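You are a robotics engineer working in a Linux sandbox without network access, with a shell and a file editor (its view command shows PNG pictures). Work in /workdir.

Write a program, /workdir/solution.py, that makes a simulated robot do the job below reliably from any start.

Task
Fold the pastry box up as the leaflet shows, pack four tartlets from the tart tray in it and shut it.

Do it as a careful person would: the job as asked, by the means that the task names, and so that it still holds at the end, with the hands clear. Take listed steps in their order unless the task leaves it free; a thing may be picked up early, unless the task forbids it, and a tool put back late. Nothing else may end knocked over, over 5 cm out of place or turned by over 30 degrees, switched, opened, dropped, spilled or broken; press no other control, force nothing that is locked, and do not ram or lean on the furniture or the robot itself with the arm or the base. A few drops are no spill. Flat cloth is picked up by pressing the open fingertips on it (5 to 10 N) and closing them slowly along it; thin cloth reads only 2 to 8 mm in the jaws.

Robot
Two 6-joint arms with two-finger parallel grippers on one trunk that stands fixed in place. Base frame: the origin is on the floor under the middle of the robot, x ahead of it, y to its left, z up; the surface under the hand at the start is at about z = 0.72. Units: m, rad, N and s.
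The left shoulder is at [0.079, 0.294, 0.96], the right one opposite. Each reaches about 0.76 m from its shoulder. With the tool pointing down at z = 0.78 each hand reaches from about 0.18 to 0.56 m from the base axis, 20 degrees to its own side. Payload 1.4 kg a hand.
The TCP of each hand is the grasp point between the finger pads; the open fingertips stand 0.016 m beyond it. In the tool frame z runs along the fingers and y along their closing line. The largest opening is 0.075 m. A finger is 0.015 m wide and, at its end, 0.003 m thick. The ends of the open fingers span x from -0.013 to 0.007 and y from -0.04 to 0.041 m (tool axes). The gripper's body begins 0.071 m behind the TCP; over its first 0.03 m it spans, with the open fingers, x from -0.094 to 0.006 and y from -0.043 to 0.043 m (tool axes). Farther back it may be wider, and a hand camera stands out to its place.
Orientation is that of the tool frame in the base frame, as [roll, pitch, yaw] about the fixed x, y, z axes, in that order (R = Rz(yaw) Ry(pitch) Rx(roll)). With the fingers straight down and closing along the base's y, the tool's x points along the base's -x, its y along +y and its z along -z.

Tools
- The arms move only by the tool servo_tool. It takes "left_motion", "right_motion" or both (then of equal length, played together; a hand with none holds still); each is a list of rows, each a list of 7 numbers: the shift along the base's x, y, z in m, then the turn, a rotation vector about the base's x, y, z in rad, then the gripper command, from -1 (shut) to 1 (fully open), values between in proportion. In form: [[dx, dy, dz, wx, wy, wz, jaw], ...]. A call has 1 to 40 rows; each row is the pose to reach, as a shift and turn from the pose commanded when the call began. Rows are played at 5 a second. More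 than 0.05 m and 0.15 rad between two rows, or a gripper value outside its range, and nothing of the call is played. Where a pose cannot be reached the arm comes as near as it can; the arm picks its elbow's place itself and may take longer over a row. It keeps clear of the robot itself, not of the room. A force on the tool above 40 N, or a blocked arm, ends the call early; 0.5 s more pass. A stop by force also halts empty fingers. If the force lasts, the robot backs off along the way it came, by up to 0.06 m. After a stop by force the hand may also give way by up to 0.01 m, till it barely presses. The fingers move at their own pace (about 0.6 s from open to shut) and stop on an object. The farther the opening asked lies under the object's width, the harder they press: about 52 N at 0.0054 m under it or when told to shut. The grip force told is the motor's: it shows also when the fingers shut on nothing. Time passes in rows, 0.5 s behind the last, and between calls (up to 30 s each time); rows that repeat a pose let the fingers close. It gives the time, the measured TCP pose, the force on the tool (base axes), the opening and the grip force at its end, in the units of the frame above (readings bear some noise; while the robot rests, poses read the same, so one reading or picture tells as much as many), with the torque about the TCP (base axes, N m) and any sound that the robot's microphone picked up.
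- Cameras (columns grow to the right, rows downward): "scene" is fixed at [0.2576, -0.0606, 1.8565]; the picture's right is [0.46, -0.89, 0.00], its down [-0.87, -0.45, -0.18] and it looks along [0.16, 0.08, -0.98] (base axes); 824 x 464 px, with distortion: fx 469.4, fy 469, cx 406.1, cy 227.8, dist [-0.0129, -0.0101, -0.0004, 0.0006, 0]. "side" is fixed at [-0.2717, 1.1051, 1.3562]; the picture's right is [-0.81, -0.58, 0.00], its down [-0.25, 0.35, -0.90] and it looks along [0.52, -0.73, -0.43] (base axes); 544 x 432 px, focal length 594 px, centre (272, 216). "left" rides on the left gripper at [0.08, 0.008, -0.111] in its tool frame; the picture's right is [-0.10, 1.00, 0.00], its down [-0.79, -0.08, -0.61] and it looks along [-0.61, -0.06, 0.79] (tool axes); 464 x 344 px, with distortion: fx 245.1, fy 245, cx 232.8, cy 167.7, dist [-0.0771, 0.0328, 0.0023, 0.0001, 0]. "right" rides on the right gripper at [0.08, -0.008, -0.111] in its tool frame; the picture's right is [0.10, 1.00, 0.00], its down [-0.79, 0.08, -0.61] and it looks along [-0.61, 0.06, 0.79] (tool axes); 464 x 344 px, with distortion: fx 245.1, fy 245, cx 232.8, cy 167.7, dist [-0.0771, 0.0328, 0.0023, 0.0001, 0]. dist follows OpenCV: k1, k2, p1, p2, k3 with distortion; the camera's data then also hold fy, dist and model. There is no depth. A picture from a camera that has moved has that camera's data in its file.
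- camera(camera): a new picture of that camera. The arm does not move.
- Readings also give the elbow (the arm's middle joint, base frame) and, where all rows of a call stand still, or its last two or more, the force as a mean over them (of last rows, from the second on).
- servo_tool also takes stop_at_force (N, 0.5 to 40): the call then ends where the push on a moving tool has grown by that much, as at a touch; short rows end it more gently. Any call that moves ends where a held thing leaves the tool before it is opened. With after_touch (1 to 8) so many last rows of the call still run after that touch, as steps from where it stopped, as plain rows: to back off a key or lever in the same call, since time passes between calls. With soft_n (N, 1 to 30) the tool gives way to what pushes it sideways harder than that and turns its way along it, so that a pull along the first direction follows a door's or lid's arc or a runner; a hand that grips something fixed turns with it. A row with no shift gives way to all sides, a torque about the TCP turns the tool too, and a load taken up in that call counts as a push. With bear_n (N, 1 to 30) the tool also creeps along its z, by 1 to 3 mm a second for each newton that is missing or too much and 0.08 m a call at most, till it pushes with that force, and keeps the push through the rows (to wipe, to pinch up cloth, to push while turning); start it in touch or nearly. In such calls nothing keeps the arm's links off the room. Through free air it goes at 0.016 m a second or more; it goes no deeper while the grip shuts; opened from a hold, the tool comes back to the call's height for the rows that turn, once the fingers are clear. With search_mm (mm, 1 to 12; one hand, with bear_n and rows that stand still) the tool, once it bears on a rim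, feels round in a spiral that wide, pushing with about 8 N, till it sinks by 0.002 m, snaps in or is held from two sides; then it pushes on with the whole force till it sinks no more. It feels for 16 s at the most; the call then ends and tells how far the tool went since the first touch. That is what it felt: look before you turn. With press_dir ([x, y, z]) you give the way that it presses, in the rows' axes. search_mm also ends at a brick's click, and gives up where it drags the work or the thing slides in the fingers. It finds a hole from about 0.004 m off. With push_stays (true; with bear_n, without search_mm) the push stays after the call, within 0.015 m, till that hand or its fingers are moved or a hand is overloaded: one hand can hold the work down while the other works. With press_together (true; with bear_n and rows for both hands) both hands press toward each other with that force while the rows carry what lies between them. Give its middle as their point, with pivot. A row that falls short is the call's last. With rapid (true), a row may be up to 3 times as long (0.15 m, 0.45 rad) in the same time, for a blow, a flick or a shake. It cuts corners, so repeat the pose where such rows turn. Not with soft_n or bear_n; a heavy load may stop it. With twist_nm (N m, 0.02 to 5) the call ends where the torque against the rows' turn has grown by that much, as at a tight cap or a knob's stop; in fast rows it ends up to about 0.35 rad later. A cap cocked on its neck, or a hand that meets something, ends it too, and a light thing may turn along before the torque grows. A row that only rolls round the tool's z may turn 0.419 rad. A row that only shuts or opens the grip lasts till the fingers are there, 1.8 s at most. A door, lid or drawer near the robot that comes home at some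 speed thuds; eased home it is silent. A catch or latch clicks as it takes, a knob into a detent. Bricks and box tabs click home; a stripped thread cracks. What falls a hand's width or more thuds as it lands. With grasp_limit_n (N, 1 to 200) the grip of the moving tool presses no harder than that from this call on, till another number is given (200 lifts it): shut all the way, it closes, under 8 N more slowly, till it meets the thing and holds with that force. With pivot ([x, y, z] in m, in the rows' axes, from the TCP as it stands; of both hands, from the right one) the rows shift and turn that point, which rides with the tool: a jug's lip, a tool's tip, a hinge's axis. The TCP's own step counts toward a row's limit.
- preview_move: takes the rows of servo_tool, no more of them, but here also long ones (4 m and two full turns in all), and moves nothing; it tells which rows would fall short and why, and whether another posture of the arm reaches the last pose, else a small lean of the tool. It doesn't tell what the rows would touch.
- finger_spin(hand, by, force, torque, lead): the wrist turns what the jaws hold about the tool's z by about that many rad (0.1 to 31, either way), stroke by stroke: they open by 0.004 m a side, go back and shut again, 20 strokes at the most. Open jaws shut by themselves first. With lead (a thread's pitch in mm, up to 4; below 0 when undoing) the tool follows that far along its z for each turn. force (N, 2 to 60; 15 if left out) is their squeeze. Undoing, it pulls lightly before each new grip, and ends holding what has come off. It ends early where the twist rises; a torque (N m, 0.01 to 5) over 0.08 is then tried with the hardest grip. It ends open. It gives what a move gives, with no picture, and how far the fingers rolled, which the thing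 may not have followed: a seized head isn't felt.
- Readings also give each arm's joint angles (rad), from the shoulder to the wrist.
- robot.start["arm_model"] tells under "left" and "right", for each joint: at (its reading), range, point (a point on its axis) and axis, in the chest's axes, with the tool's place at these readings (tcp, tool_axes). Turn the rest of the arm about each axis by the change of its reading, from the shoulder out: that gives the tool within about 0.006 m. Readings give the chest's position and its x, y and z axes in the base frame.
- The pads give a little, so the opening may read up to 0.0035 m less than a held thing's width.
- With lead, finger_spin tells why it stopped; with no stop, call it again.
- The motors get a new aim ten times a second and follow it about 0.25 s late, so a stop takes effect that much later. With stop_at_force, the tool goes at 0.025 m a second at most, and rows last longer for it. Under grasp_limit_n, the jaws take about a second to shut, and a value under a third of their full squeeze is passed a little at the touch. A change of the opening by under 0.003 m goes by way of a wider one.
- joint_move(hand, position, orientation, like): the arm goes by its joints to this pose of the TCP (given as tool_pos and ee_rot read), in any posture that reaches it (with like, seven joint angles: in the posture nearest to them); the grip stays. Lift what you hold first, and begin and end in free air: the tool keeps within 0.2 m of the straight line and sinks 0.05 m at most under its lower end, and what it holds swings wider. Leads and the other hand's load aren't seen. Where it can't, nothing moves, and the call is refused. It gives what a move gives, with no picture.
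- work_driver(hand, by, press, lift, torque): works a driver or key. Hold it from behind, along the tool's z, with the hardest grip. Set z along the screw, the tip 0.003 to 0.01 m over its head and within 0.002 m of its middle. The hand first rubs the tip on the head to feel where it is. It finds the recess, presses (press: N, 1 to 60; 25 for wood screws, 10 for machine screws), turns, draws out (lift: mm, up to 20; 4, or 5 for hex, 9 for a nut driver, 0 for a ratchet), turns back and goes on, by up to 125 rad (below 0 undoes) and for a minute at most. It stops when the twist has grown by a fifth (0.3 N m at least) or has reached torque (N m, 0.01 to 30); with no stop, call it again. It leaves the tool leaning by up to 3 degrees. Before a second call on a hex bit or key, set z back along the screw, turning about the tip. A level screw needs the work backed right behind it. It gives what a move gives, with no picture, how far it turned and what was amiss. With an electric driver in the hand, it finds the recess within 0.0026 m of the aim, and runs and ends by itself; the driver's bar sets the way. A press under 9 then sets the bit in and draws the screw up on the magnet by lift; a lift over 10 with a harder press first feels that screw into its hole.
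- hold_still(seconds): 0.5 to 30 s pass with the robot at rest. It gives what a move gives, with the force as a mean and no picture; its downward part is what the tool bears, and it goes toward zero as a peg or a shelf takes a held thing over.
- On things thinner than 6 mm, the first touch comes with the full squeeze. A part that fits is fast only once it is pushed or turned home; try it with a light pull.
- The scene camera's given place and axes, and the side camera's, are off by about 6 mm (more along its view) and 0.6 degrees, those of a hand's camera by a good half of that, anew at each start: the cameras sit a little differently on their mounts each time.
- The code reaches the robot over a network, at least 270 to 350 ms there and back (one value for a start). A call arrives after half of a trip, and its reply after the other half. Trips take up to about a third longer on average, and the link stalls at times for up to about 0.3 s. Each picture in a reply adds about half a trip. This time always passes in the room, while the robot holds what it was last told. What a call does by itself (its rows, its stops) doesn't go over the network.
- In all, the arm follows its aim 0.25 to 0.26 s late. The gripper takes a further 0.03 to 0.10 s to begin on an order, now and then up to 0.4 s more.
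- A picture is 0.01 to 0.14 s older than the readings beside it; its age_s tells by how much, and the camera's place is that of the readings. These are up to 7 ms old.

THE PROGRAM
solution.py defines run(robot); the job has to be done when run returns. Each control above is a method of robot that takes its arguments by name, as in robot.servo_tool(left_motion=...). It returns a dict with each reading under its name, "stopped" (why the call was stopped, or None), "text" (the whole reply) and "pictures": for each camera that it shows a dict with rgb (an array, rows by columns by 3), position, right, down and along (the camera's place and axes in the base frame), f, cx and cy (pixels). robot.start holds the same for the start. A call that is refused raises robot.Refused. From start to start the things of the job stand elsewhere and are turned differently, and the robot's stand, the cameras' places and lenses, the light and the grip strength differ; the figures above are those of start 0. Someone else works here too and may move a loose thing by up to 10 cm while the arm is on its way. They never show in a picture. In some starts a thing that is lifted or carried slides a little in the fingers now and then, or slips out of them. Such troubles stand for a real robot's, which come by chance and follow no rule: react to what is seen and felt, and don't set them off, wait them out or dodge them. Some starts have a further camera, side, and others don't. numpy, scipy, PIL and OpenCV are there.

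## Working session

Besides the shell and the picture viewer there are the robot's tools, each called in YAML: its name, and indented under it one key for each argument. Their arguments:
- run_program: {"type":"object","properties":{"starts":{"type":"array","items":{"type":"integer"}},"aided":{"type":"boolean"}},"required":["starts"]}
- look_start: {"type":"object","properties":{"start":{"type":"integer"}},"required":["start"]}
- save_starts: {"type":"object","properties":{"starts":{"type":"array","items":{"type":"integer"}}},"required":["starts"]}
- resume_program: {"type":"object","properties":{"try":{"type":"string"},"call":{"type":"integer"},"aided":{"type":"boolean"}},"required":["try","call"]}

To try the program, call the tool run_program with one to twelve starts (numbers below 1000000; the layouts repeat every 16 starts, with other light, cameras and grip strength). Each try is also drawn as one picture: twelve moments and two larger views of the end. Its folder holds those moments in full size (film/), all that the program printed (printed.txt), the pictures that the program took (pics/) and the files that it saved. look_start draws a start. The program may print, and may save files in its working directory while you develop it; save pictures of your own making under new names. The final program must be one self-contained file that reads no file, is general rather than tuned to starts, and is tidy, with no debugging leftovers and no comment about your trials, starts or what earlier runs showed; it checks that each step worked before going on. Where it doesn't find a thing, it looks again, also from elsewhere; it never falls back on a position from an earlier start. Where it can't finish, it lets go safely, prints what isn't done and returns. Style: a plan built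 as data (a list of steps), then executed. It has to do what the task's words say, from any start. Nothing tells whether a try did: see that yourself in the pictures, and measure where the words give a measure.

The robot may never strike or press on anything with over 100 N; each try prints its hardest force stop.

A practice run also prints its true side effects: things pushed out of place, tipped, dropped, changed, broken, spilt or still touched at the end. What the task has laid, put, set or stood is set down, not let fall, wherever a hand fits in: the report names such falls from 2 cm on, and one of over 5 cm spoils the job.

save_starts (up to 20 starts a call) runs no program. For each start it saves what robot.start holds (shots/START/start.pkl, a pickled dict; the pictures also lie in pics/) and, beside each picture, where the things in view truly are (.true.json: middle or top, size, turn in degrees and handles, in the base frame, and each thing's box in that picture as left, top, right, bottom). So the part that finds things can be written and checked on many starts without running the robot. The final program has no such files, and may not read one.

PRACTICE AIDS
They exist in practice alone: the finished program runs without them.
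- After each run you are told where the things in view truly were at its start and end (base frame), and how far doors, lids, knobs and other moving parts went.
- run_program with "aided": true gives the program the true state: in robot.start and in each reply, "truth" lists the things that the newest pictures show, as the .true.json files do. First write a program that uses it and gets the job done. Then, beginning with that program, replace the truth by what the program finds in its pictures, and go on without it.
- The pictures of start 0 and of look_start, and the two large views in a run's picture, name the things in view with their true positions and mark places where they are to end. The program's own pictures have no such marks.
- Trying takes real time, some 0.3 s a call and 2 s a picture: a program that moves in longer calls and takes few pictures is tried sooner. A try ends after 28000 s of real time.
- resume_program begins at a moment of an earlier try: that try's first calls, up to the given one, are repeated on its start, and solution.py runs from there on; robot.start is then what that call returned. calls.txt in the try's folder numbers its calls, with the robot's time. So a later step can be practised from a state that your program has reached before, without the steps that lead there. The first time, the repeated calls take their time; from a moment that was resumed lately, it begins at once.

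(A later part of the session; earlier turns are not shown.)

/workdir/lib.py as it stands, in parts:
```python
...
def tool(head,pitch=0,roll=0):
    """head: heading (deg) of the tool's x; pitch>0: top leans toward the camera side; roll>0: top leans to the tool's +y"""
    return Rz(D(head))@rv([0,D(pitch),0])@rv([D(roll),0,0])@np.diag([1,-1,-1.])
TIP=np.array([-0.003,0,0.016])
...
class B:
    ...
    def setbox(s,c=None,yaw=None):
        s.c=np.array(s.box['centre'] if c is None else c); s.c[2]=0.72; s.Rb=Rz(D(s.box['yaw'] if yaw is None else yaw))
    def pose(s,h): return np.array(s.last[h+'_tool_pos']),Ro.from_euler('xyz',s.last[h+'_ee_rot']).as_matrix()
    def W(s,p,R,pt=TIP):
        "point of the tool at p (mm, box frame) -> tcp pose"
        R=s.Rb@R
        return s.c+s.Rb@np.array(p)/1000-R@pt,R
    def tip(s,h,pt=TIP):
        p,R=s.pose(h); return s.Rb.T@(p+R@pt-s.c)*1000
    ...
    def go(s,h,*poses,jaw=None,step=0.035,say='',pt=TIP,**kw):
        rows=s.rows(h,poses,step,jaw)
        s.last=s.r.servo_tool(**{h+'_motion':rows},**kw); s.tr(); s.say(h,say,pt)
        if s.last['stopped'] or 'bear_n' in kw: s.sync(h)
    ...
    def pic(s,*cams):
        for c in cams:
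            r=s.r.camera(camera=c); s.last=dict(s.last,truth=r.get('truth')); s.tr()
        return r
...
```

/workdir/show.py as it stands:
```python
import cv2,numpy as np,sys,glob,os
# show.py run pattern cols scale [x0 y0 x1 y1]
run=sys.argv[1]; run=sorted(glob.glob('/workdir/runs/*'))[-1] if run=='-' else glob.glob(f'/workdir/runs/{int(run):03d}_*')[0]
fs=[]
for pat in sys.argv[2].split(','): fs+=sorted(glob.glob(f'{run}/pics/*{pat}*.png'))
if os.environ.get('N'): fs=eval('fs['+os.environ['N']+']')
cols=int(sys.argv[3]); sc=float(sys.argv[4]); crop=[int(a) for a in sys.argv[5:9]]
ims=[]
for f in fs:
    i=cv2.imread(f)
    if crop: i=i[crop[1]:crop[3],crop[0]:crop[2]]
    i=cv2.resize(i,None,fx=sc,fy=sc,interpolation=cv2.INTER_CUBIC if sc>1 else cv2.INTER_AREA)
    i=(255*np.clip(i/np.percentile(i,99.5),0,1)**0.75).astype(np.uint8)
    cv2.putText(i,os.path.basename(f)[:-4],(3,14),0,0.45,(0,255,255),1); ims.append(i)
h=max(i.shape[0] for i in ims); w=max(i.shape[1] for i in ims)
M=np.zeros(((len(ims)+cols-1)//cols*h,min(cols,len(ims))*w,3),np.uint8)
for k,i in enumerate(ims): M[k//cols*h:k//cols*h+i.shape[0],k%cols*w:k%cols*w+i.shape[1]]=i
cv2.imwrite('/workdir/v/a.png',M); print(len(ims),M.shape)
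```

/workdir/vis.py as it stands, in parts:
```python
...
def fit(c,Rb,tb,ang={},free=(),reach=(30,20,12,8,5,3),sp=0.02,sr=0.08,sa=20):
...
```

```bash
cd /workdir; cat >> lib.py <<'E'
import vis
def jw(mm): return mm/37.5-1
def fing(side,w,x=-0.003): return np.array([x,side*w/2000,0.016])
def look(s,h,free=(),ang=None,**kw):
    c=s.pic(h)['pictures'][h]; A=dict(s.ang if ang is None else ang)
    f=vis.fit(c,s.Rb,s.c,A,free,**kw)
    if f is None: print('no fit'); return
    f=vis.fit(c,f['R'],f['t'],f['ang'],free,reach=(8,5,3),**kw)
    s.Rb,s.c=f['R'],f['t']; print('  look',h[0],f['n'],f['of'],'%.2f'%f['rms'],{k:round(f['ang'][k]) for k in free},'sd',(f['sd'][:3]*1000).round(1),np.degrees(f['sd'][3:6]).round(1)); return f
B.look=look
def say(s,h,say='',pt=TIP):
    q,Q=s.pose(h); p,R=s.cmd[h]; b=s.box
    snd=[l for l in s.last['text'].split('\n') if not l.startswith(('left_','right_','time_s','chest','left joints','right joints'))]
    f=lambda v:' '.join('%.1f'%x for x in v)
    print(f"{say} {h[0]} tip {f(s.tip(h,pt))} e {f(s.Rb.T@(q-p)*1000)} F {f(s.Rb.T@s.last[h+'_contact_force'])} w{s.last[h+'_gripper_width']*1000:.1f} g{s.last[h+'_grip_force']:.0f} |",*[int(x*1000) for x in b['centre']],int(b['yaw']),int(b['tilt']),' '.join(f'{k}{v:.0f}' for k,v in s.now.items() if abs(v)>0.9),s.last['stopped'] or '',' '.join(snd)[:200])
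B.say=say
E
cat > solution.py <<'E'
import sys; sys.path.insert(0,'/workdir')
from lib import *
def run(robot):
    b=B(robot); W=b.W; h='left'
    w=58; R=tool(90,0,3); F=fing(1,w); y=30
    b.go(h,W([127,y,40],R,F),jaw=jw(w),pt=F,step=0.02)
    b.look(h)
    b.go(h,W([127,y,10],R,F),pt=F,step=0.01)
    b.look(h)
    for z in (0,-4,-8): b.go(h,W([127,y,z],R,F),pt=F,step=0.004,say=f'z{z}')
    b.pic(h)
    xi=127-w
    for w in (50,46):
        b.go(h,W([xi,y,-5],R,fing(-1,w))+(jw(w),),pt=fing(1,w),step=0.002,say=f'w{w}')
    b.pic(h)
    for r,w in ((-3,46),(-8,43),(-15,43),(-22,40),(-30,40),(-38,36)):
        b.go(h,W([xi+46-w,y,-5],tool(90,0,r),fing(-1,w))+(jw(w),),pt=fing(1,w),step=0.003,say=f'r{r}')
        if r in(-8,-22,-38): b.pic(h)
    b.pic('side')
    b.go(h,W([xi,y,-5],tool(90,0,r),fing(-1,75))+(1,),pt=fing(1,75),step=0.01,say='open')
E
```

```text
(no output)
```

run_program:
  starts: [7]
  aided: true

```text
start 7: the program ran to its end; ended at 26 s after 22 calls; force stops 0; side effects: tart box is still touched; picture: runs/008_start7/film.png
truly, at the start (base frame, m): pastry box middle [0.352, -0.018, 0.721], turned -15.0 degrees; tartlet middle [0.374, -0.299, 0.733], turned 121.0 degrees; pastry box inside top [0.352, -0.016, 0.723], turned -15.0 degrees; tartlet middle [0.521, -0.337, 0.733], turned 75.0 degrees; tartlet middle [0.299, -0.287, 0.733], turned 144.0 degrees; tartlet middle [0.446, -0.326, 0.733], turned 98.0 degrees; pastry box left side middle [0.255, 0.008, 0.721], turned to 0.0 degrees (shut 90.0, open 0.0); pastry box left front ear middle [0.227, -0.094, 0.721], turned to 0.0 degrees (shut 90.0, open 0.0); tart tray middle [0.41, -0.312, 0.724], turned 75.0 degrees; pastry box front wall middle [0.324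, -0.12, 0.721], turned to -0.0 degrees (shut 90.0, open 0.0); hopper lid middle [0.36, -0.507, 0.736], turned -90.0 degrees; pastry box wall top middle [0.318, -0.141, 0.721], turned to 0.0 degrees (shut 90.0, open 0.0); pastry box inner wall middle [0.313, -0.161, 0.721], turned to 0.0 degrees (shut 90.0, open 0.0); pastry box left back ear middle [0.283, 0.109, 0.721], turned to 0.0 degrees (shut 90.0, open 0.0); pastry box back wall middle [0.379, 0.084, 0.721], turned to -0.0 degrees (shut 90.0, open 0.0); pastry box right side middle [0.448, -0.044, 0.721], turned to 0.0 degrees (shut 90.0, open 0.0)
truly, at the end (base frame, m): pastry box middle [0.353, -0.018, 0.721], turned -15.0 degrees; tartlet middle [0.374, -0.299, 0.733], turned 121.0 degrees; pastry box inside top [0.353, -0.017, 0.723], turned -15.0 degrees; tartlet middle [0.521, -0.337, 0.733], turned 75.0 degrees; tartlet middle [0.299, -0.287, 0.733], turned 144.0 degrees; tartlet middle [0.446, -0.326, 0.733], turned 98.0 degrees; pastry box right side middle [0.449, -0.045, 0.722], turned to 0.4 degrees (shut 90.0, open 0.0); pastry box right back ear middle [0.477, 0.056, 0.722], turned to 0.1 degrees (shut 90.0, open 0.0); pastry box back wall middle [0.381, 0.083, 0.721], turned to 0.0 degrees (shut 90.0, open 0.0); pastry box right front ear middle [0.421, -0.147, 0.722], turned to -0.0 degrees (shut 90.0, open 0.0); pastry box front wall middle [0.325, -0.12, 0.722], turned to 0.1 degrees (shut 90.0, open 0.0); pastry box right lid wing middle [0.496, 0.158, 0.721], turned to 0.0 degrees (shut 90.0, open 0.0); pastry box wall top middle [0.319, -0.141, 0.722], turned to -0.0 degrees (shut 90.0, open 0.0); pastry box left side middle [0.256, 0.008, 0.722], turned to 0.0 degrees (shut 90.0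, open 0.0); pastry box lid middle [0.407, 0.179, 0.722], turned to -0.0 degrees (shut 90.0, open 0.0); pastry box inner wall middle [0.313, -0.162, 0.722], turned to -0.0 degrees (shut 90.0, open 0.0)
truly, parts that move: pastry box left side turns from 90 (shut) to 0 (open) degrees: 0 at the start, 0 to 0 on the way, 0 at the end; pastry box left front ear turns from 90 (shut) to 0 (open) degrees: 0 at the start, 0 to 0 on the way, 0 at the end; pastry box front wall turns from 90 (shut) to 0 (open) degrees: -0 at the start, -0 to 0.1 on the way, 0.1 at the end; pastry box wall top turns from 90 (shut) to 0 (open) degrees: 0 at the start, 0 to 0 on the way, -0 at the end; pastry box inner wall turns from 90 (shut) to 0 (open) degrees: 0 at the start, 0 to 0 on the way, -0 at the end; pastry box left back ear turns from 90 (shut) to 0 (open) degrees: 0 at the start, 0 to 0.1 on the way, 0.1 at the end; pastry box back wall turns from 90 (shut) to 0 (open) degrees: -0 at the start, -0 to -0 on the way, 0 at the end; pastry box right side turns from 90 (shut) to 0 (open) degrees: 0 at the start, 0 to 0.4 on the way, 0.4 at the end
!! reach left (array([-0.7366,  1.4594,  0.2402,  1.4885,  1.5469,  1.0965]), np.float64(0.5172838681337144))
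 l tip 126.7 29.4 43.2 e -0.4 -0.6 3.0 F -2.5 1.5 1.3 w58.2 g0 | 352 -18 721 -15 0   
  look l 120 128 0.55 {} sd [0.6 2.2 1.2] [0.5 0.3 0.1]
!! reach left (array([-0.7491,  1.427 ,  0.418 ,  1.3563,  1.5486,  1.1297]), np.float64(0.5141630362568184))
 l tip 126.9 31.4 11.6 e -0.2 1.2 1.6 F 4.6 -1.6 -0.8 w58.2 g0 | 352 -18 721 -15 0   
  look l 89 95 0.55 {} sd [0.3 0.9 1.2] [0.3 0.3 0.2]
!! reach left (array([-0.7536,  1.5348,  0.2402,  1.432 ,  1.5486,  1.127 ]), np.float64(0.5164402357408429))
z0 l tip 128.6 30.4 3.3 e 1.4 0.4 2.9 F -0.1 0.7 0.2 w58.2 g0 | 352 -18 721 -15 0   
!! reach left (array([-0.7536,  1.5426,  0.2402,  1.4243,  1.5486,  1.127 ]), np.float64(0.5162393201813055))
z-4 l tip 128.4 30.6 1.4 e 1.1 0.6 5.0 F -0.5 0.3 1.5 w58.2 g0 | 352 -18 721 -15 0   
!! reach left (array([-0.7536,  1.5283,  0.2852,  1.3935,  1.5486,  1.127 ]), np.float64(0.5160693309178034))
z-8 l tip 128.9 29.8 1.7 e 1.6 -0.2 9.2 F 2.8 -2.0 2.1 w57.9 g0 | 352 -18 721 -15 0   
!! reach left (array([-0.757 ,  1.431 ,  0.4832,  1.2928,  1.5484,  1.1237]), np.float64(0.5123978638953259))
w50 l tip 124.8 29.8 1.8 e 5.5 -0.2 8.9 F 1.8 -0.0 3.1 w49.6 g0 | 353 -18 721 -15 0   
!! reach left (array([-0.7586,  1.4053,  0.5351,  1.2665,  1.5483,  1.1221]), np.float64(0.5106008859683446))
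w46 l tip 121.6 30.4 1.9 e 6.3 0.4 8.7 F -3.8 1.7 2.6 w46.2 g2 | 352 -18 721 -15 0   
r-3 l tip 123.6 29.5 7.5 e 8.3 -0.5 9.4 F 4.8 -2.0 2.8 w46.0 g0 | 352 -18 721 -15 0   
r-8 l tip 121.1 29.4 11.2 e 6.3 -0.5 9.7 F 4.6 -3.2 1.4 w42.8 g0 | 352 -18 721 -15 0   
r-15 l tip 120.4 29.2 16.0 e 6.7 -0.7 9.4 F 3.9 -2.1 1.9 w42.8 g0 | 352 -18 721 -15 0   
r-22 l tip 116.5 29.3 19.6 e 4.3 -0.7 9.3 F -0.1 -1.1 2.9 w39.6 g0 | 353 -18 721 -15 0   
r-30 l tip 114.3 29.8 25.1 e 4.6 -0.3 9.6 F 0.2 -1.4 3.9 w39.6 g0 | 353 -18 721 -15 0   
r-38 l tip 113.2 29.5 27.7 e 5.8 -0.7 9.9 F 0.4 -0.9 3.0 w35.6 g0 | 356 -19 721 -15 0   
open l tip 137.0 27.5 54.7 e 9.5 -2.8 11.2 F 0.2 0.2 0.8 w74.8 g0 | 353 -18 721 -15 0
```

```bash
cd /workdir; cat > solution.py <<'E'
import sys; sys.path.insert(0,'/workdir')
from lib import *
def run(robot):
    b=B(robot); W=b.W; h='left'
    w=62; R=tool(90,0,3); F=fing(1,w); y=30
    b.go(h,W([128,y,40],R,F),jaw=jw(w),pt=F,step=0.02)
    b.look(h)
    b.go(h,W([128,y,10],R,F),pt=F,step=0.01)
    b.look(h)
    b.go(h,W([128,y,-12],R,F),pt=F,step=0.004,say='down')
    b.pic(h)
    xi=128-w
    b.go(h,W([xi,y,-9],R,fing(-1,50))+(jw(50),),pt=fing(1,50),step=0.002,say='w50')
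    b.go(h,*[W([xi,y,-9],R,fing(-1,50))+(-1,)]*3,pt=fing(1,50),say='shut',grasp_limit_n=3)
    b.pic(h)
    for r in (-3,-10,-20,-30):
        w=b.last[h+'_gripper_width']*1000
        b.go(h,W([xi,y,-9],tool(90,0,r),fing(-1,w))+(-1,),pt=fing(1,w),step=0.003,say=f'r{r}')
        b.pic(h)
    b.pic('side')
    b.go(h,W([xi,y,-5],tool(90,0,r),fing(-1,75))+(1,),pt=fing(1,75),step=0.01,say='open')
E
```

```text
(no output)
```

run_program:
  starts: [5]
  aided: true

```text
start 5: the program ran to its end; ended at 29 s after 19 calls; force stops 0; side effects: tart box is still touched; picture: runs/009_start5/film.png
truly, at the start (base frame, m): pastry box middle [0.329, 0.148, 0.721], turned -15.0 degrees; tartlet middle [0.476, -0.146, 0.733], turned 22.0 degrees; pastry box inside top [0.329, 0.15, 0.723], turned -15.0 degrees; tartlet middle [0.315, -0.308, 0.733], turned -47.0 degrees; tartlet middle [0.365, -0.25, 0.733], turned -24.0 degrees; tartlet middle [0.426, -0.204, 0.733], turned -1.0 degrees; pastry box front wall middle [0.301, 0.047, 0.721], turned to -0.0 degrees (shut 90.0, open 0.0); pastry box wall top middle [0.296, 0.026, 0.721], turned to 0.0 degrees (shut 90.0, open 0.0); pastry box inner wall middle [0.29, 0.005, 0.721], turned to 0.0 degrees (shut 90.0, open 0.0); pastry box right side middle [0.426, 0.122, 0.721], turned to 0.0 degrees (shut 90.0, open 0.0); pastry box right front ear middle [0.398, 0.02, 0.721], turned to 0.0 degrees (shut 90.0, open 0.0); pastry box left side middle [0.232, 0.175, 0.721], turned to 0.0 degrees (shut 90.0, open 0.0); pastry box left front ear middle [0.205, 0.072, 0.721], turned to 0.0 degrees (shut 90.0, open 0.0); pastry box back wall middle [0.357, 0.25, 0.721], turned to -0.0 degrees (shut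 90.0, open 0.0); pastry box right back ear middle [0.453, 0.223, 0.721], turned to 0.0 degrees (shut 90.0, open 0.0); pastry box left back ear middle [0.26, 0.275, 0.721], turned to 0.0 degrees (shut 90.0, open 0.0)
truly, at the end (base frame, m): pastry box middle [0.343, 0.144, 0.721], turned -14.0 degrees; tartlet middle [0.476, -0.146, 0.733], turned 22.0 degrees; pastry box inside top [0.344, 0.145, 0.723], turned -14.0 degrees; tartlet middle [0.315, -0.308, 0.733], turned -47.0 degrees; tartlet middle [0.365, -0.25, 0.733], turned -24.0 degrees; tartlet middle [0.426, -0.204, 0.733], turned -1.0 degrees; pastry box right side middle [0.44, 0.119, 0.722], turned to 1.3 degrees (shut 90.0, open 0.0); pastry box right back ear middle [0.466, 0.22, 0.722], turned to 0.1 degrees (shut 90.0, open 0.0); pastry box back wall middle [0.369, 0.246, 0.721], turned to 0.1 degrees (shut 90.0, open 0.0); pastry box right front ear middle [0.414, 0.016, 0.722], turned to -0.0 degrees (shut 90.0, open 0.0); pastry box front wall middle [0.317, 0.042, 0.722], turned to 0.2 degrees (shut 90.0, open 0.0); pastry box right lid wing middle [0.483, 0.323, 0.722], turned to 0.0 degrees (shut 90.0, open 0.0); pastry box wall top middle [0.312, 0.021, 0.722], turned to -0.0 degrees (shut 90.0, open 0.0); pastry box lid middle [0.394, 0.343, 0.722], turned to -0.0 degrees (shut 90.0, open 0.0); leaflet middle [0.638, 0.231, 0.853], turned -108.0 degrees; pastry box left side middle [0.246, 0.169, 0.722], turned to -0.0 degrees (shut 90.0, open 0.0)
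truly, parts that move: pastry box front wall turns from 90 (shut) to 0 (open) degrees: -0 at the start, -0 to 0.2 on the way, 0.2 at the end; pastry box wall top turns from 90 (shut) to 0 (open) degrees: 0 at the start, 0 to 0 on the way, -0 at the end; pastry box inner wall turns from 90 (shut) to 0 (open) degrees: 0 at the start, 0 to 0 on the way, -0 at the end; pastry box right side turns from 90 (shut) to 0 (open) degrees: 0 at the start, 0 to 1.4 on the way, 1.3 at the end; pastry box right front ear turns from 90 (shut) to 0 (open) degrees: 0 at the start, 0 to 0 on the way, -0 at the end; pastry box left side turns from 90 (shut) to 0 (open) degrees: 0 at the start, 0 to 0 on the way, -0 at the end; pastry box left front ear turns from 90 (shut) to 0 (open) degrees: 0 at the start, 0 to 0 on the way, 0 at the end; pastry box back wall turns from 90 (shut) to 0 (open) degrees: -0 at the start, -0 to 0.1 on the way, 0.1 at the end
 l tip 127.0 28.2 42.4 e -0.9 -1.8 2.5 F -3.1 1.1 0.5 w61.7 g0 | 329 148 721 -15 0   
  look l 126 136 0.45 {} sd [0.4 1.5 1.1] [0.3 0.3 0.1]
 l tip 129.9 29.2 12.7 e 1.9 -0.7 2.7 F -0.4 0.6 0.8 w61.7 g0 | 329 148 721 -15 0   
  look l 86 113 0.54 {} sd [0.7 2.5 1.9] [0.7 0.5 0.2]
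down l tip 131.0 31.3 -0.5 e 2.9 1.2 11.4 F -1.6 1.4 5.0 w62.0 g0 | 329 148 721 -15 0   
w50 l tip 124.9 30.8 1.0 e 8.6 0.7 12.0 F 2.2 0.9 6.2 w49.9 g0 | 331 148 721 -15 0   
shut l tip 125.1 31.0 1.0 e 8.7 0.9 12.1 F 1.9 -0.2 4.9 w41.1 g3 | 331 148 721 -15 0   
r-3 l tip 116.5 32.5 6.9 e 9.0 2.2 13.2 F 2.5 0.3 6.0 w25.4 g0 | 334 147 721 -15 0 RS1  
r-10 l tip 101.4 33.0 9.4 e 10.0 2.7 13.5 F 1.8 -0.4 7.4 w0.1 g16 | 340 145 721 -14 0 RS1  
r-20 l tip 87.2 30.9 9.3 e 20.1 0.6 17.9 F -1.4 0.0 9.9 w0.1 g16 | 340 145 721 -14 0 RS1  
r-30 l tip 86.4 31.0 12.0 e 19.1 0.7 20.3 F -0.6 0.6 7.1 w0.1 g16 | 342 145 721 -14 0 RS1  
open l tip 152.0 31.0 55.0 e 21.6 0.5 18.7 F 0.6 1.0 2.8 w74.4 g0 | 343 144 721 -14 0 RS1
```

```bash
cd /workdir; N=3:7 python3 show.py - left 2 3 130 90 390 200
```

```text
4 (660, 1560, 3)
```

View /workdir/v/a.png

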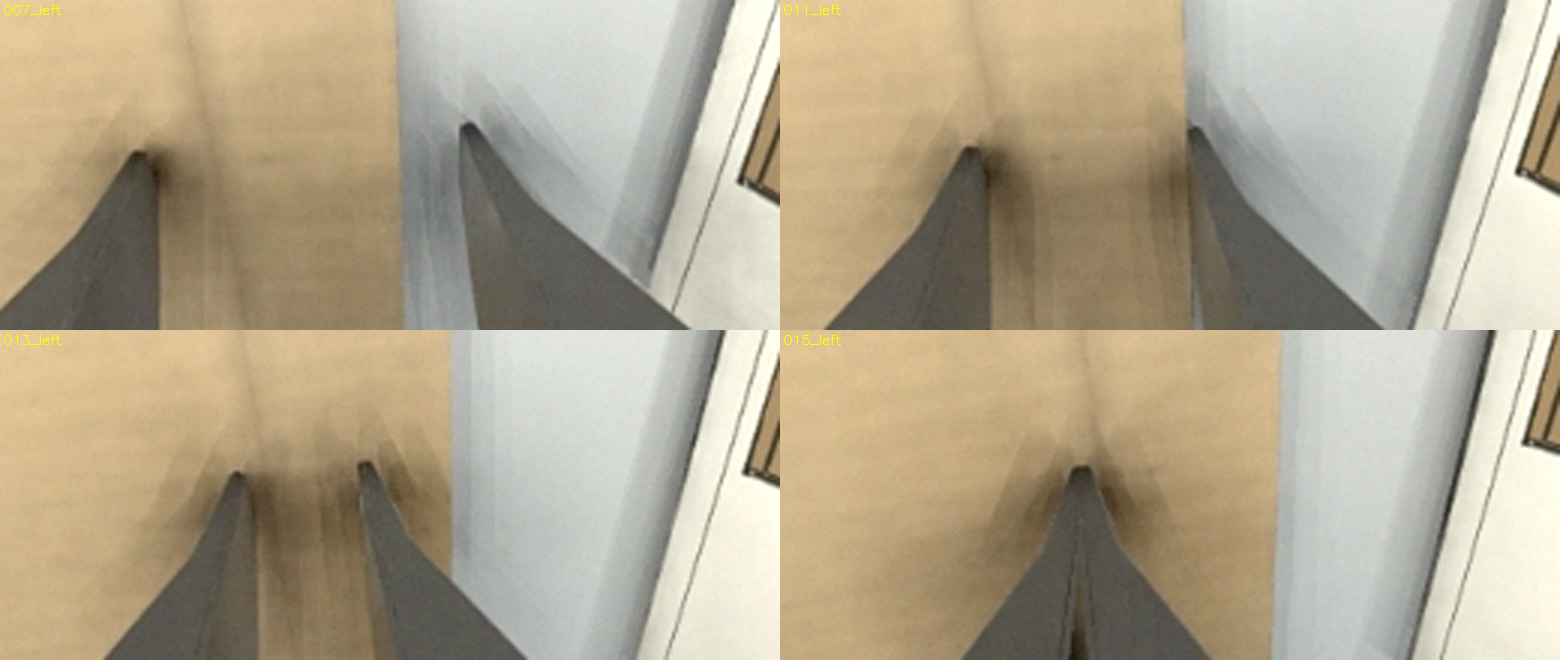

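```bash
cd /workdir; cat > solution.py <<'E'
import sys; sys.path.insert(0,'/workdir')
from lib import *
def run(robot):
    b=B(robot); W=b.W; h='left'
    RR=tool(-110,15)
    b.go('right',W([20,-30,40],RR),jaw=1)
    b.go('right',W([20,-30,-6],RR),step=0.01)
    b.go('right',W([-20,-30,-6],RR),step=0.004)
    b.pic('right'); b.setbox()
    R=tool(100,0,-30); F=fing(-1,75); y=50
    b.go(h,W([-135,y,40],R,F),jaw=1,pt=F,step=0.02)
    b.look(h)
    b.go(h,W([-132,y,-12],R,F),pt=F,step=0.01)
    for x,z in((-115,-12),(-105,-10),(-100,-3),(-100,5),(-97,12),(-130,12),(-95,15),(-90,18),(-130,18),(-85,20),(-80,20),(-130,20),(-72,20),(-130,20),(-62,20),(-130,20)):
        b.go(h,W([x,y,z],R,F),pt=F,step=0.005,say=f'{x},{z}')
        if x in(-100,-90,-62): b.pic(h)
    b.pic('side')
    robot.hold_still(seconds=10); b.pic(h); b.say(h)
E
```

```text
(no output)
```

run_program:
  starts: [9]
  aided: true

```text
start 9: the program ran to its end; ended at 51 s after 30 calls; force stops 0; side effects: none; picture: runs/010_start9/film.png
truly, at the start (base frame, m): pastry box middle [0.423, 0.003, 0.721], turned 8.0 degrees; tartlet middle [0.617, -0.223, 0.733], turned 126.0 degrees; pastry box inside top [0.423, 0.005, 0.723], turned 8.0 degrees; tartlet middle [0.541, -0.232, 0.733], turned 149.0 degrees; tartlet middle [0.689, -0.198, 0.733], turned 103.0 degrees; tartlet middle [0.468, -0.257, 0.733], turned 172.0 degrees; pastry box left front ear middle [0.338, -0.115, 0.721], turned to 0.0 degrees (shut 90.0, open 0.0); pastry box left side middle [0.324, -0.01, 0.721], turned to 0.0 degrees (shut 90.0, open 0.0); pastry box left back ear middle [0.31, 0.094, 0.721], turned to 0.0 degrees (shut 90.0, open 0.0); pastry box inner wall middle [0.443, -0.144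, 0.721], turned to 0.0 degrees (shut 90.0, open 0.0); pastry box wall top middle [0.44, -0.123, 0.721], turned to 0.0 degrees (shut 90.0, open 0.0); pastry box front wall middle [0.437, -0.101, 0.721], turned to -0.0 degrees (shut 90.0, open 0.0); pastry box back wall middle [0.409, 0.108, 0.721], turned to -0.0 degrees (shut 90.0, open 0.0); pastry box left lid wing middle [0.305, 0.197, 0.721], turned to 0.0 degrees (shut 90.0, open 0.0); pastry box lid middle [0.395, 0.207, 0.721], turned to 0.0 degrees (shut 90.0, open 0.0); tart tray middle [0.579, -0.227, 0.724], turned 103.0 degrees
truly, at the end (base frame, m): pastry box middle [0.423, 0.003, 0.721], turned 8.0 degrees; tartlet middle [0.617, -0.223, 0.733], turned 126.0 degrees; pastry box inside top [0.423, 0.005, 0.723], turned 8.0 degrees; tartlet middle [0.541, -0.232, 0.733], turned 149.0 degrees; tartlet middle [0.689, -0.198, 0.733], turned 103.0 degrees; tartlet middle [0.468, -0.257, 0.733], turned 172.0 degrees; pastry box front wall middle [0.437, -0.101, 0.721], turned to -0.0 degrees (shut 90.0, open 0.0); pastry box wall top middle [0.44, -0.123, 0.721], turned to 0.0 degrees (shut 90.0, open 0.0); pastry box right side middle [0.522, 0.017, 0.721], turned to 0.0 degrees (shut 90.0, open 0.0); pastry box right front ear middle [0.536, -0.088, 0.721], turned to 0.0 degrees (shut 90.0, open 0.0); pastry box inner wall middle [0.443, -0.144, 0.721], turned to 0.0 degrees (shut 90.0, open 0.0); pastry box left side middle [0.324, -0.01, 0.721], turned to 0.0 degrees (shut 90.0, open 0.0); pastry box left front ear middle [0.338, -0.115, 0.721], turned to 0.0 degrees (shut 90.0, open 0.0); pastry box back wall middle [0.409, 0.108, 0.721], turned to -0.0 degrees (shut 90.0, open 0.0); pastry box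 right back ear middle [0.508, 0.12, 0.721], turned to 0.0 degrees (shut 90.0, open 0.0); pastry box left back ear middle [0.31, 0.094, 0.721], turned to 0.0 degrees (shut 90.0, open 0.0)
truly, parts that move: pastry box left front ear turns from 90 (shut) to 0 (open) degrees: 0 at the start, 0 to 0 on the way, 0 at the end; pastry box left side turns from 90 (shut) to 0 (open) degrees: 0 at the start, 0 to 0 on the way, 0 at the end; pastry box left back ear turns from 90 (shut) to 0 (open) degrees: 0 at the start, 0 to 0 on the way, 0 at the end; pastry box inner wall turns from 90 (shut) to 0 (open) degrees: 0 at the start, 0 to 0 on the way, 0 at the end; pastry box wall top turns from 90 (shut) to 0 (open) degrees: 0 at the start, 0 to 0 on the way, 0 at the end; pastry box front wall turns from 90 (shut) to 0 (open) degrees: -0 at the start, -0 to -0 on the way, -0 at the end; pastry box back wall turns from 90 (shut) to 0 (open) degrees: -0 at the start, -0 to -0 on the way, -0 at the end; pastry box left lid wing turns from 90 (shut) to 0 (open) degrees: 0 at the start, 0 to 0 on the way, 0 at the end
24.2 e -69.2 -27.1 192.7 F -0.3 1.0 -0.3 w74.9 g0 | 423 3 721 8 0   left hand out of reach, approached as far as the arm can: row 5 (row 5: the arm would meet the other arm; short by 0.005 m and 0.0 rad)
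-90,18 l tip -142.0 -7.4 224.3 e -74.2 -27.1 189.8 F -0.3 0.6 -0.2 w74.9 g0 | 423 3 721 8 0   left hand out of reach, approached as far as the arm can: row 2 (row 2: the arm would meet the other arm; short by 0.006 m and 0.0 rad)
-130,18 l tip -163.4 -5.6 221.8 e -55.4 -25.5 187.9 F -0.2 1.5 0.1 w74.9 g0 | 423 3 721 8 0   left hand out of reach, approached as far as the arm can: row 5 (row 5: the arm would meet the other arm; short by 0.003 m and 0.0 rad)
-85,20 l tip -141.9 -6.7 225.6 e -79.1 -26.3 189.1 F -0.9 0.8 -0.5 w74.9 g0 | 423 3 721 8 0   left hand out of reach, approached as far as the arm can: row 6 (row 6: the arm would meet the other arm; short by 0.005 m and 0.0 rad)
-80,20 l tip -141.9 -6.7 225.6 e -84.1 -26.3 189.1 F -1.8 0.5 0.1 w74.9 g0 | 423 3 721 8 0   left hand out of reach, approached as far as the arm can: row 1 (row 1: the arm would meet the other arm; short by 0.005 m and 0.0 rad)
-130,20 l tip -175.8 -5.3 223.0 e -67.7 -25.2 187.0 F 1.1 -0.5 -0.1 w74.9 g0 | 423 3 721 8 0   left hand out of reach, approached as far as the arm can: row 8 (row 8: the arm would meet the other arm; short by 0.005 m and 0.0 rad)
-72,20 l tip -142.8 -6.7 226.2 e -93.0 -26.4 189.7 F -0.6 0.3 -1.3 w74.9 g0 | 423 3 721 8 0   left hand out of reach, approached as far as the arm can: row 8 (row 8: the arm would meet the other arm; short by 0.004 m and 0.0 rad)
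-130,20 l tip -175.2 -5.2 223.5 e -67.1 -25.1 187.5 F 1.6 -1.4 0.4 w74.9 g0 | 423 3 721 8 0   left hand out of reach, approached as far as the arm can: row 8 (row 8: the arm would meet the other arm; short by 0.004 m and 0.0 rad)
-62,20 l tip -142.6 -7.6 226.7 e -102.8 -27.3 190.2 F -0.4 0.9 -0.2 w74.9 g0 | 423 3 721 8 0   left hand out of reach, approached as far as the arm can: row 8 (row 8: the arm would meet the other arm; short by 0.005 m and 0.0 rad)
-130,20 l tip -175.3 -5.6 223.4 e -67.2 -25.5 187.3 F 0.8 -0.7 -0.1 w74.9 g0 | 423 3 721 8 0   left hand out of reach, approached as far as the arm can: row 8 (row 8: the arm would meet the other arm; short by 0.005 m and 0.0 rad)
 l tip -170.4 31.6 224.0 e -67.2 -25.5 187.3 F 0.8 -0.7 -0.1 w74.9 g0 | 423 3 721 8 0   left hand out of reach, approached as far as the arm can: row 8 (row 8: the arm would meet the other arm; short by 0.005 m and 0.0 rad)
```

```bash
cd /workdir; python3 - <<'E'
s=open('lib.py').read()
s=s.replace("' '.join(snd)[:200])\nB.say=say","' '.join(snd)[:200])\n    if 'out of reach' in s.last['text'] and not getattr(s,'lax',0): raise SystemExit\nB.say=say")
open('lib.py','w').write(s)
s=open('solution.py').read()
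s=s.replace("    b.go('right',W([20,-30,40],RR),jaw=1)","    b.go('left',W([-100,200,150],tool(140)))\n    b.go('right',W([20,-30,40],RR),jaw=1)").replace("-30,","-50,").replace("tool(100,0,-50)","tool(100,0,-30)").replace("y=50","y=60")
open('solution.py','w').write(s)
E
```

```text
(no output)
```

run_program:
  starts: [9]
  aided: true

```text
start 9: the program ran to its end; ended at 43 s after 24 calls; force stops 0; side effects: tart box is still touched; picture: runs/011_start9/film.png
truly, at the start (base frame, m): pastry box middle [0.423, 0.003, 0.721], turned 8.0 degrees; tartlet middle [0.617, -0.223, 0.733], turned 126.0 degrees; pastry box inside top [0.423, 0.005, 0.723], turned 8.0 degrees; tartlet middle [0.541, -0.232, 0.733], turned 149.0 degrees; tartlet middle [0.689, -0.198, 0.733], turned 103.0 degrees; tartlet middle [0.468, -0.257, 0.733], turned 172.0 degrees; pastry box left front ear middle [0.338, -0.115, 0.721], turned to 0.0 degrees (shut 90.0, open 0.0); pastry box left side middle [0.324, -0.01, 0.721], turned to 0.0 degrees (shut 90.0, open 0.0); pastry box left back ear middle [0.31, 0.094, 0.721], turned to 0.0 degrees (shut 90.0, open 0.0); pastry box inner wall middle [0.443, -0.144, 0.721], turned to 0.0 degrees (shut 90.0, open 0.0); pastry box wall top middle [0.44, -0.123, 0.721], turned to 0.0 degrees (shut 90.0, open 0.0); pastry box front wall middle [0.437, -0.101, 0.721], turned to -0.0 degrees (shut 90.0, open 0.0); pastry box back wall middle [0.409, 0.108, 0.721], turned to -0.0 degrees (shut 90.0, open 0.0); pastry box left lid wing middle [0.305, 0.197, 0.721], turned to 0.0 degrees (shut 90.0, open 0.0); pastry box lid middle [0.395, 0.207, 0.721], turned to 0.0 degrees (shut 90.0, open 0.0); tart tray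 middle [0.579, -0.227, 0.724], turned 103.0 degrees
truly, at the end (base frame, m): pastry box middle [0.416, 0.005, 0.721], turned 4.0 degrees; tartlet middle [0.617, -0.223, 0.733], turned 126.0 degrees; pastry box inside top [0.416, 0.007, 0.723], turned 4.0 degrees; tartlet middle [0.541, -0.232, 0.733], turned 149.0 degrees; tartlet middle [0.689, -0.198, 0.733], turned 103.0 degrees; tartlet middle [0.468, -0.257, 0.733], turned 172.0 degrees; pastry box front wall middle [0.423, -0.1, 0.722], turned to 1.1 degrees (shut 90.0, open 0.0); pastry box wall top middle [0.425, -0.122, 0.722], turned to -0.0 degrees (shut 90.0, open 0.0); pastry box left back ear middle [0.309, 0.103, 0.722], turned to 0.0 degrees (shut 90.0, open 0.0); pastry box inner wall middle [0.426, -0.143, 0.723], turned to -0.0 degrees (shut 90.0, open 0.0); pastry box left side middle [0.316, -0.002, 0.722], turned to 0.4 degrees (shut 90.0, open 0.0); pastry box back wall middle [0.409, 0.11, 0.721], turned to 0.0 degrees (shut 90.0, open 0.0); pastry box right front ear middle [0.523, -0.094, 0.722], turned to 1.1 degrees (shut 90.0, open 0.0); pastry box right side middle [0.516, 0.012, 0.722], turned to 0.0 degrees (shut 90.0, open 0.0); pastry box left front ear middle [0.324, -0.107, 0.722], turned to 0.6 degrees (shut 90.0, open 0.0); pastry box left lid wing middle [0.311, 0.206, 0.722], turned to 0.0 degrees (shut 90.0, open 0.0)
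truly, parts that move: pastry box left front ear turns from 90 (shut) to 0 (open) degrees: 0 at the start, 0 to 0.6 on the way, 0.6 at the end; pastry box left side turns from 90 (shut) to 0 (open) degrees: 0 at the start, 0 to 5.3 on the way, 0.4 at the end; pastry box left back ear turns from 90 (shut) to 0 (open) degrees: 0 at the start, 0 to 0 on the way, 0 at the end; pastry box inner wall turns from 90 (shut) to 0 (open) degrees: 0 at the start, 0 to 0 on the way, -0 at the end; pastry box wall top turns from 90 (shut) to 0 (open) degrees: 0 at the start, 0 to 0 on the way, -0 at the end; pastry box front wall turns from 90 (shut) to 0 (open) degrees: -0 at the start, -0 to 1.2 on the way, 1.1 at the end; pastry box back wall turns from 90 (shut) to 0 (open) degrees: -0 at the start, -0.6 to -0 on the way, 0 at the end; pastry box left lid wing turns from 90 (shut) to 0 (open) degrees: 0 at the start, 0 to 0 on the way, 0 at the end
 l tip -100.0 200.0 149.7 e 0.1 -0.0 -0.3 F 1.9 -2.4 0.1 w74.9 g0 | 423 3 721 8 0   
 r tip 19.4 -51.2 41.4 e -0.7 -1.1 1.4 F -4.6 -1.4 1.3 w74.9 g0 | 423 3 721 8 0   
 r tip 20.8 -49.9 6.3 e 0.8 0.1 12.3 F -2.5 -2.0 4.7 w74.9 g0 | 423 3 721 8 0   
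 r tip 7.2 -45.6 10.4 e 25.9 4.1 16.0 F 3.5 0.0 2.9 w74.9 g0 | 414 5 721 7 0   
 l tip -135.7 61.4 40.4 e -0.6 1.5 0.3 F -0.7 2.7 1.1 w74.9 g0 | 414 5 721 7 0   
  look l 127 131 0.51 {} sd [0.3 0.5 1.2] [0.3 0.3 0.2]
 l tip -131.4 58.7 -10.9 e 0.4 -0.9 1.1 F 0.5 1.7 1.1 w74.9 g0 | 414 5 721 7 0   
-115,-12 l tip -117.0 60.4 -11.0 e -2.2 0.6 1.0 F -0.9 2.0 1.6 w74.9 g0 | 414 5 721 7 0   
-105,-10 l tip -114.3 61.8 -12.5 e -8.5 1.5 -3.0 F -1.0 0.2 -0.4 w74.9 g0 | 415 5 721 6 0   
-100,-3 l tip -112.0 63.6 -11.1 e -10.8 3.2 -8.9 F -2.2 0.5 -2.5 w74.9 g0 | 416 5 721 5 0 LS2  
-100,5 l tip -111.7 64.4 -4.2 e -10.4 4.0 -10.1 F -1.6 -0.1 -4.4 w74.9 g0 | 416 5 722 4 0 LS5  
-97,12 l tip -107.7 67.4 2.2 e -9.3 6.8 -10.7 F 0.2 -0.5 -1.1 w74.9 g0 | 417 5 721 4 0 FW1 RFE1  
-130,12 l tip -129.4 59.0 9.0 e 0.8 -1.0 -3.2 F 0.7 -0.9 -0.3 w74.9 g0 | 416 5 721 4 0 FW1 RFE1  
-95,15 l tip -95.3 60.6 16.9 e -0.6 0.6 2.1 F 0.2 -0.9 -0.4 w74.9 g0 | 416 5 721 4 0 FW1 RFE1  
-90,18 l tip -89.6 59.7 19.1 e 0.1 -0.1 1.3 F -1.1 0.1 0.8 w74.9 g0 | 416 5 721 4 0 FW1 RFE1  
-130,18 l tip -129.7 58.9 15.7 e 0.5 -1.1 -2.5 F 0.7 -2.3 -0.4 w74.9 g0 | 416 5 721 4 0 FW1 RFE1  
-85,20 l tip -85.7 61.1 21.5 e -0.9 1.1 1.7 F -0.8 1.1 0.4 w74.9 g0 | 416 5 721 4 0 FW1 RFE1  
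-80,20 l tip -83.8 61.2 21.5 e -4.0 1.1 1.7 F -2.8 0.3 0.6 w74.8 g0 | 416 5 721 4 0 FW1 RFE1  
-130,20 l tip -130.3 59.8 17.1 e -0.1 -0.3 -3.1 F 0.5 -0.6 -1.7 w74.9 g0 | 416 5 721 4 0 FW1 RFE1  
-72,20 l tip -84.3 60.9 21.2 e -12.5 0.8 1.3 F -5.6 3.3 3.2 w74.8 g0 | 416 5 721 4 0 FW1 RFE1  left hand out of reach, approached as far as the arm can: row 11 (row 11: the arm would meet the other arm; short by 0.003 m and 0.0 rad)
```

```bash
cd /workdir; cat > solution.py <<'E'
import sys; sys.path.insert(0,'/workdir')
from lib import *
def run(robot):
    b=B(robot); W=b.W; h='left'
    RR=tool(-110,15)
    b.go('left',W([-100,200,150],tool(140)))
    b.go('right',W([-10,-60,40],RR),jaw=1)
    b.look('right')
    b.go('right',W([-10,-60,-10],RR),step=0.01)
    b.go('right',W([-65,-60,-10],RR),step=0.004)
    b.go('right',W([-45,-60,-20],RR),step=0.004)
    b.pic('right'); b.setbox()
    R=tool(100,0,-30); F=fing(-1,75); y=75
    b.go(h,W([-135,y,40],R,F),jaw=1,pt=F,step=0.02)
    b.look(h)
    b.go(h,W([-132,y,-12],R,F),pt=F,step=0.01)
    for x,z in((-113,-12),(-108,-8),(-106,-3),(-104,3),(-100,9),(-95,15),(-130,15),(-90,18),(-130,18),(-85,20),(-80,20),(-130,20),(-72,20),(-130,20)):
        b.go(h,W([x,y,z],R,F),pt=F,step=0.005,say=f'{x},{z}')
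        if x in(-100,-90,-62): b.pic(h)
    b.pic('side')
    robot.hold_still(seconds=10); b.pic(h); b.say(h)
E
```

```text
(no output)
```

run_program:
  starts: [9]
  aided: true

```text
start 9: the program ran to its end; ended at 32 s after 19 calls; force stops 0; side effects: tart box is still touched; picture: runs/012_start9/film.png
truly, at the start (base frame, m): pastry box middle [0.423, 0.003, 0.721], turned 8.0 degrees; tartlet middle [0.617, -0.223, 0.733], turned 126.0 degrees; pastry box inside top [0.423, 0.005, 0.723], turned 8.0 degrees; tartlet middle [0.541, -0.232, 0.733], turned 149.0 degrees; tartlet middle [0.689, -0.198, 0.733], turned 103.0 degrees; tartlet middle [0.468, -0.257, 0.733], turned 172.0 degrees; pastry box left front ear middle [0.338, -0.115, 0.721], turned to 0.0 degrees (shut 90.0, open 0.0); pastry box left side middle [0.324, -0.01, 0.721], turned to 0.0 degrees (shut 90.0, open 0.0); pastry box left back ear middle [0.31, 0.094, 0.721], turned to 0.0 degrees (shut 90.0, open 0.0); pastry box inner wall middle [0.443, -0.144, 0.721], turned to 0.0 degrees (shut 90.0, open 0.0); pastry box wall top middle [0.44, -0.123, 0.721], turned to 0.0 degrees (shut 90.0, open 0.0); pastry box front wall middle [0.437, -0.101, 0.721], turned to -0.0 degrees (shut 90.0, open 0.0); pastry box back wall middle [0.409, 0.108, 0.721], turned to -0.0 degrees (shut 90.0, open 0.0); pastry box left lid wing middle [0.305, 0.197, 0.721], turned to 0.0 degrees (shut 90.0, open 0.0); pastry box lid middle [0.395, 0.207, 0.721], turned to 0.0 degrees (shut 90.0, open 0.0); tart tray middle [0.579, -0.227, 0.724], turned 103.0 degrees
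truly, at the end (base frame, m): pastry box middle [0.412, 0.01, 0.721], turned 6.0 degrees; tartlet middle [0.617, -0.223, 0.733], turned 126.0 degrees; pastry box inside top [0.412, 0.011, 0.723], turned 6.0 degrees; tartlet middle [0.541, -0.232, 0.733], turned 149.0 degrees; tartlet middle [0.689, -0.198, 0.733], turned 103.0 degrees; tartlet middle [0.468, -0.257, 0.733], turned 172.0 degrees; pastry box front wall middle [0.424, -0.095, 0.721], turned to 0.0 degrees (shut 90.0, open 0.0); pastry box wall top middle [0.426, -0.117, 0.722], turned to -0.0 degrees (shut 90.0, open 0.0); pastry box left back ear middle [0.301, 0.102, 0.722], turned to 0.0 degrees (shut 90.0, open 0.0); pastry box inner wall middle [0.429, -0.138, 0.722], turned to -0.0 degrees (shut 90.0, open 0.0); pastry box back wall middle [0.401, 0.114, 0.721], turned to 0.0 degrees (shut 90.0, open 0.0); pastry box left front ear middle [0.325, -0.107, 0.722], turned to 0.0 degrees (shut 90.0, open 0.0); pastry box left side middle [0.313, -0.002, 0.722], turned to 0.1 degrees (shut 90.0, open 0.0); pastry box right front ear middle [0.523, -0.085, 0.722], turned to 0.0 degrees (shut 90.0, open 0.0); pastry box right side middle [0.512, 0.021, 0.722], turned to 0.0 degrees (shut 90.0, open 0.0); pastry box left lid wing middle [0.299, 0.206, 0.722], turned to 0.0 degrees (shut 90.0, open 0.0)
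truly, parts that move: pastry box left front ear turns from 90 (shut) to 0 (open) degrees: 0 at the start, 0 to 0 on the way, 0 at the end; pastry box left side turns from 90 (shut) to 0 (open) degrees: 0 at the start, 0 to 0.1 on the way, 0.1 at the end; pastry box left back ear turns from 90 (shut) to 0 (open) degrees: 0 at the start, 0 to 0 on the way, 0 at the end; pastry box inner wall turns from 90 (shut) to 0 (open) degrees: 0 at the start, 0 to 0 on the way, -0 at the end; pastry box wall top turns from 90 (shut) to 0 (open) degrees: 0 at the start, 0 to 0 on the way, -0 at the end; pastry box front wall turns from 90 (shut) to 0 (open) degrees: -0 at the start, -0 to -0 on the way, 0 at the end; pastry box back wall turns from 90 (shut) to 0 (open) degrees: -0 at the start, -0 to -0 on the way, 0 at the end; pastry box left lid wing turns from 90 (shut) to 0 (open) degrees: 0 at the start, 0 to 0 on the way, 0 at the end
 l tip -100.1 200.2 149.2 e -0.1 0.1 -0.8 F 1.7 -2.2 0.2 w74.9 g0 | 423 3 721 8 0   
 r tip -10.5 -62.3 40.9 e -0.6 -2.1 0.9 F -2.4 -0.7 1.1 w74.9 g0 | 423 3 721 8 0   
  look r 148 160 0.49 {} sd [0.7 0.5 0.4] [0.1 0.3 0.2]
 r tip -8.2 -63.1 7.2 e 1.7 -2.9 17.2 F -3.4 -3.6 9.6 w74.9 g0 | 423 4 721 8 0   
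 r tip -26.2 -53.3 12.3 e 36.9 6.3 21.7 F 5.2 -1.0 7.2 w74.9 g0 | 412 9 721 6 0   
 r tip -25.0 -54.0 9.0 e 19.0 5.7 28.6 F -1.0 -2.0 11.8 w74.9 g0 | 412 9 721 6 0   
 l tip -135.2 74.7 41.0 e -0.2 0.1 0.9 F -0.1 0.3 -0.4 w74.9 g0 | 412 9 721 6 0   
  look l 128 137 0.49 {} sd [0.4 0.5 1.3] [0.3 0.3 0.2]
 l tip -130.9 74.1 -10.4 e 1.0 -0.4 1.6 F -0.3 0.6 0.9 w74.9 g0 | 412 9 721 6 0   
-113,-12 l tip -121.9 78.7 -9.9 e -8.8 3.0 2.2 F -6.4 3.1 2.5 w74.7 g0 | 412 9 721 6 0   
-108,-8 l tip -120.6 81.7 -7.6 e -12.2 5.1 0.4 F -8.2 3.1 3.0 w74.5 g0 | 412 9 721 6 0   
-106,-3 l tip -121.1 83.1 -5.4 e -14.0 6.0 -2.8 F -6.2 -1.1 0.3 w74.4 g0 | 412 9 721 6 0   
-104,3 l tip -122.3 84.7 -3.3 e -16.6 7.2 -7.2 F -5.9 -0.6 -0.7 w74.5 g0 | 412 9 721 6 0   
-100,9 l tip -123.3 86.0 -0.1 e -20.6 7.9 -10.6 F -5.9 -3.3 -4.3 w74.4 g0 | 412 9 721 6 0   
-95,15 l tip -123.8 88.0 2.7 e -25.4 9.4 -14.5 F -7.1 -0.9 -2.4 w74.6 g0 | 412 9 721 6 0   
-130,15 l tip -131.5 75.7 13.3 e -1.1 0.6 -1.9 F 0.1 -0.6 -1.2 w75.1 g0 | 412 10 721 6 0   
-90,18 l tip -95.0 75.5 18.6 e -5.2 0.7 0.8 F -0.3 0.7 0.4 w75.1 g0 | 412 10 721 6 0   left hand out of reach, approached as far as the arm can: row 9 (row 9: the arm would meet the other arm; short by 0.004 m and 0.0 rad)
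```

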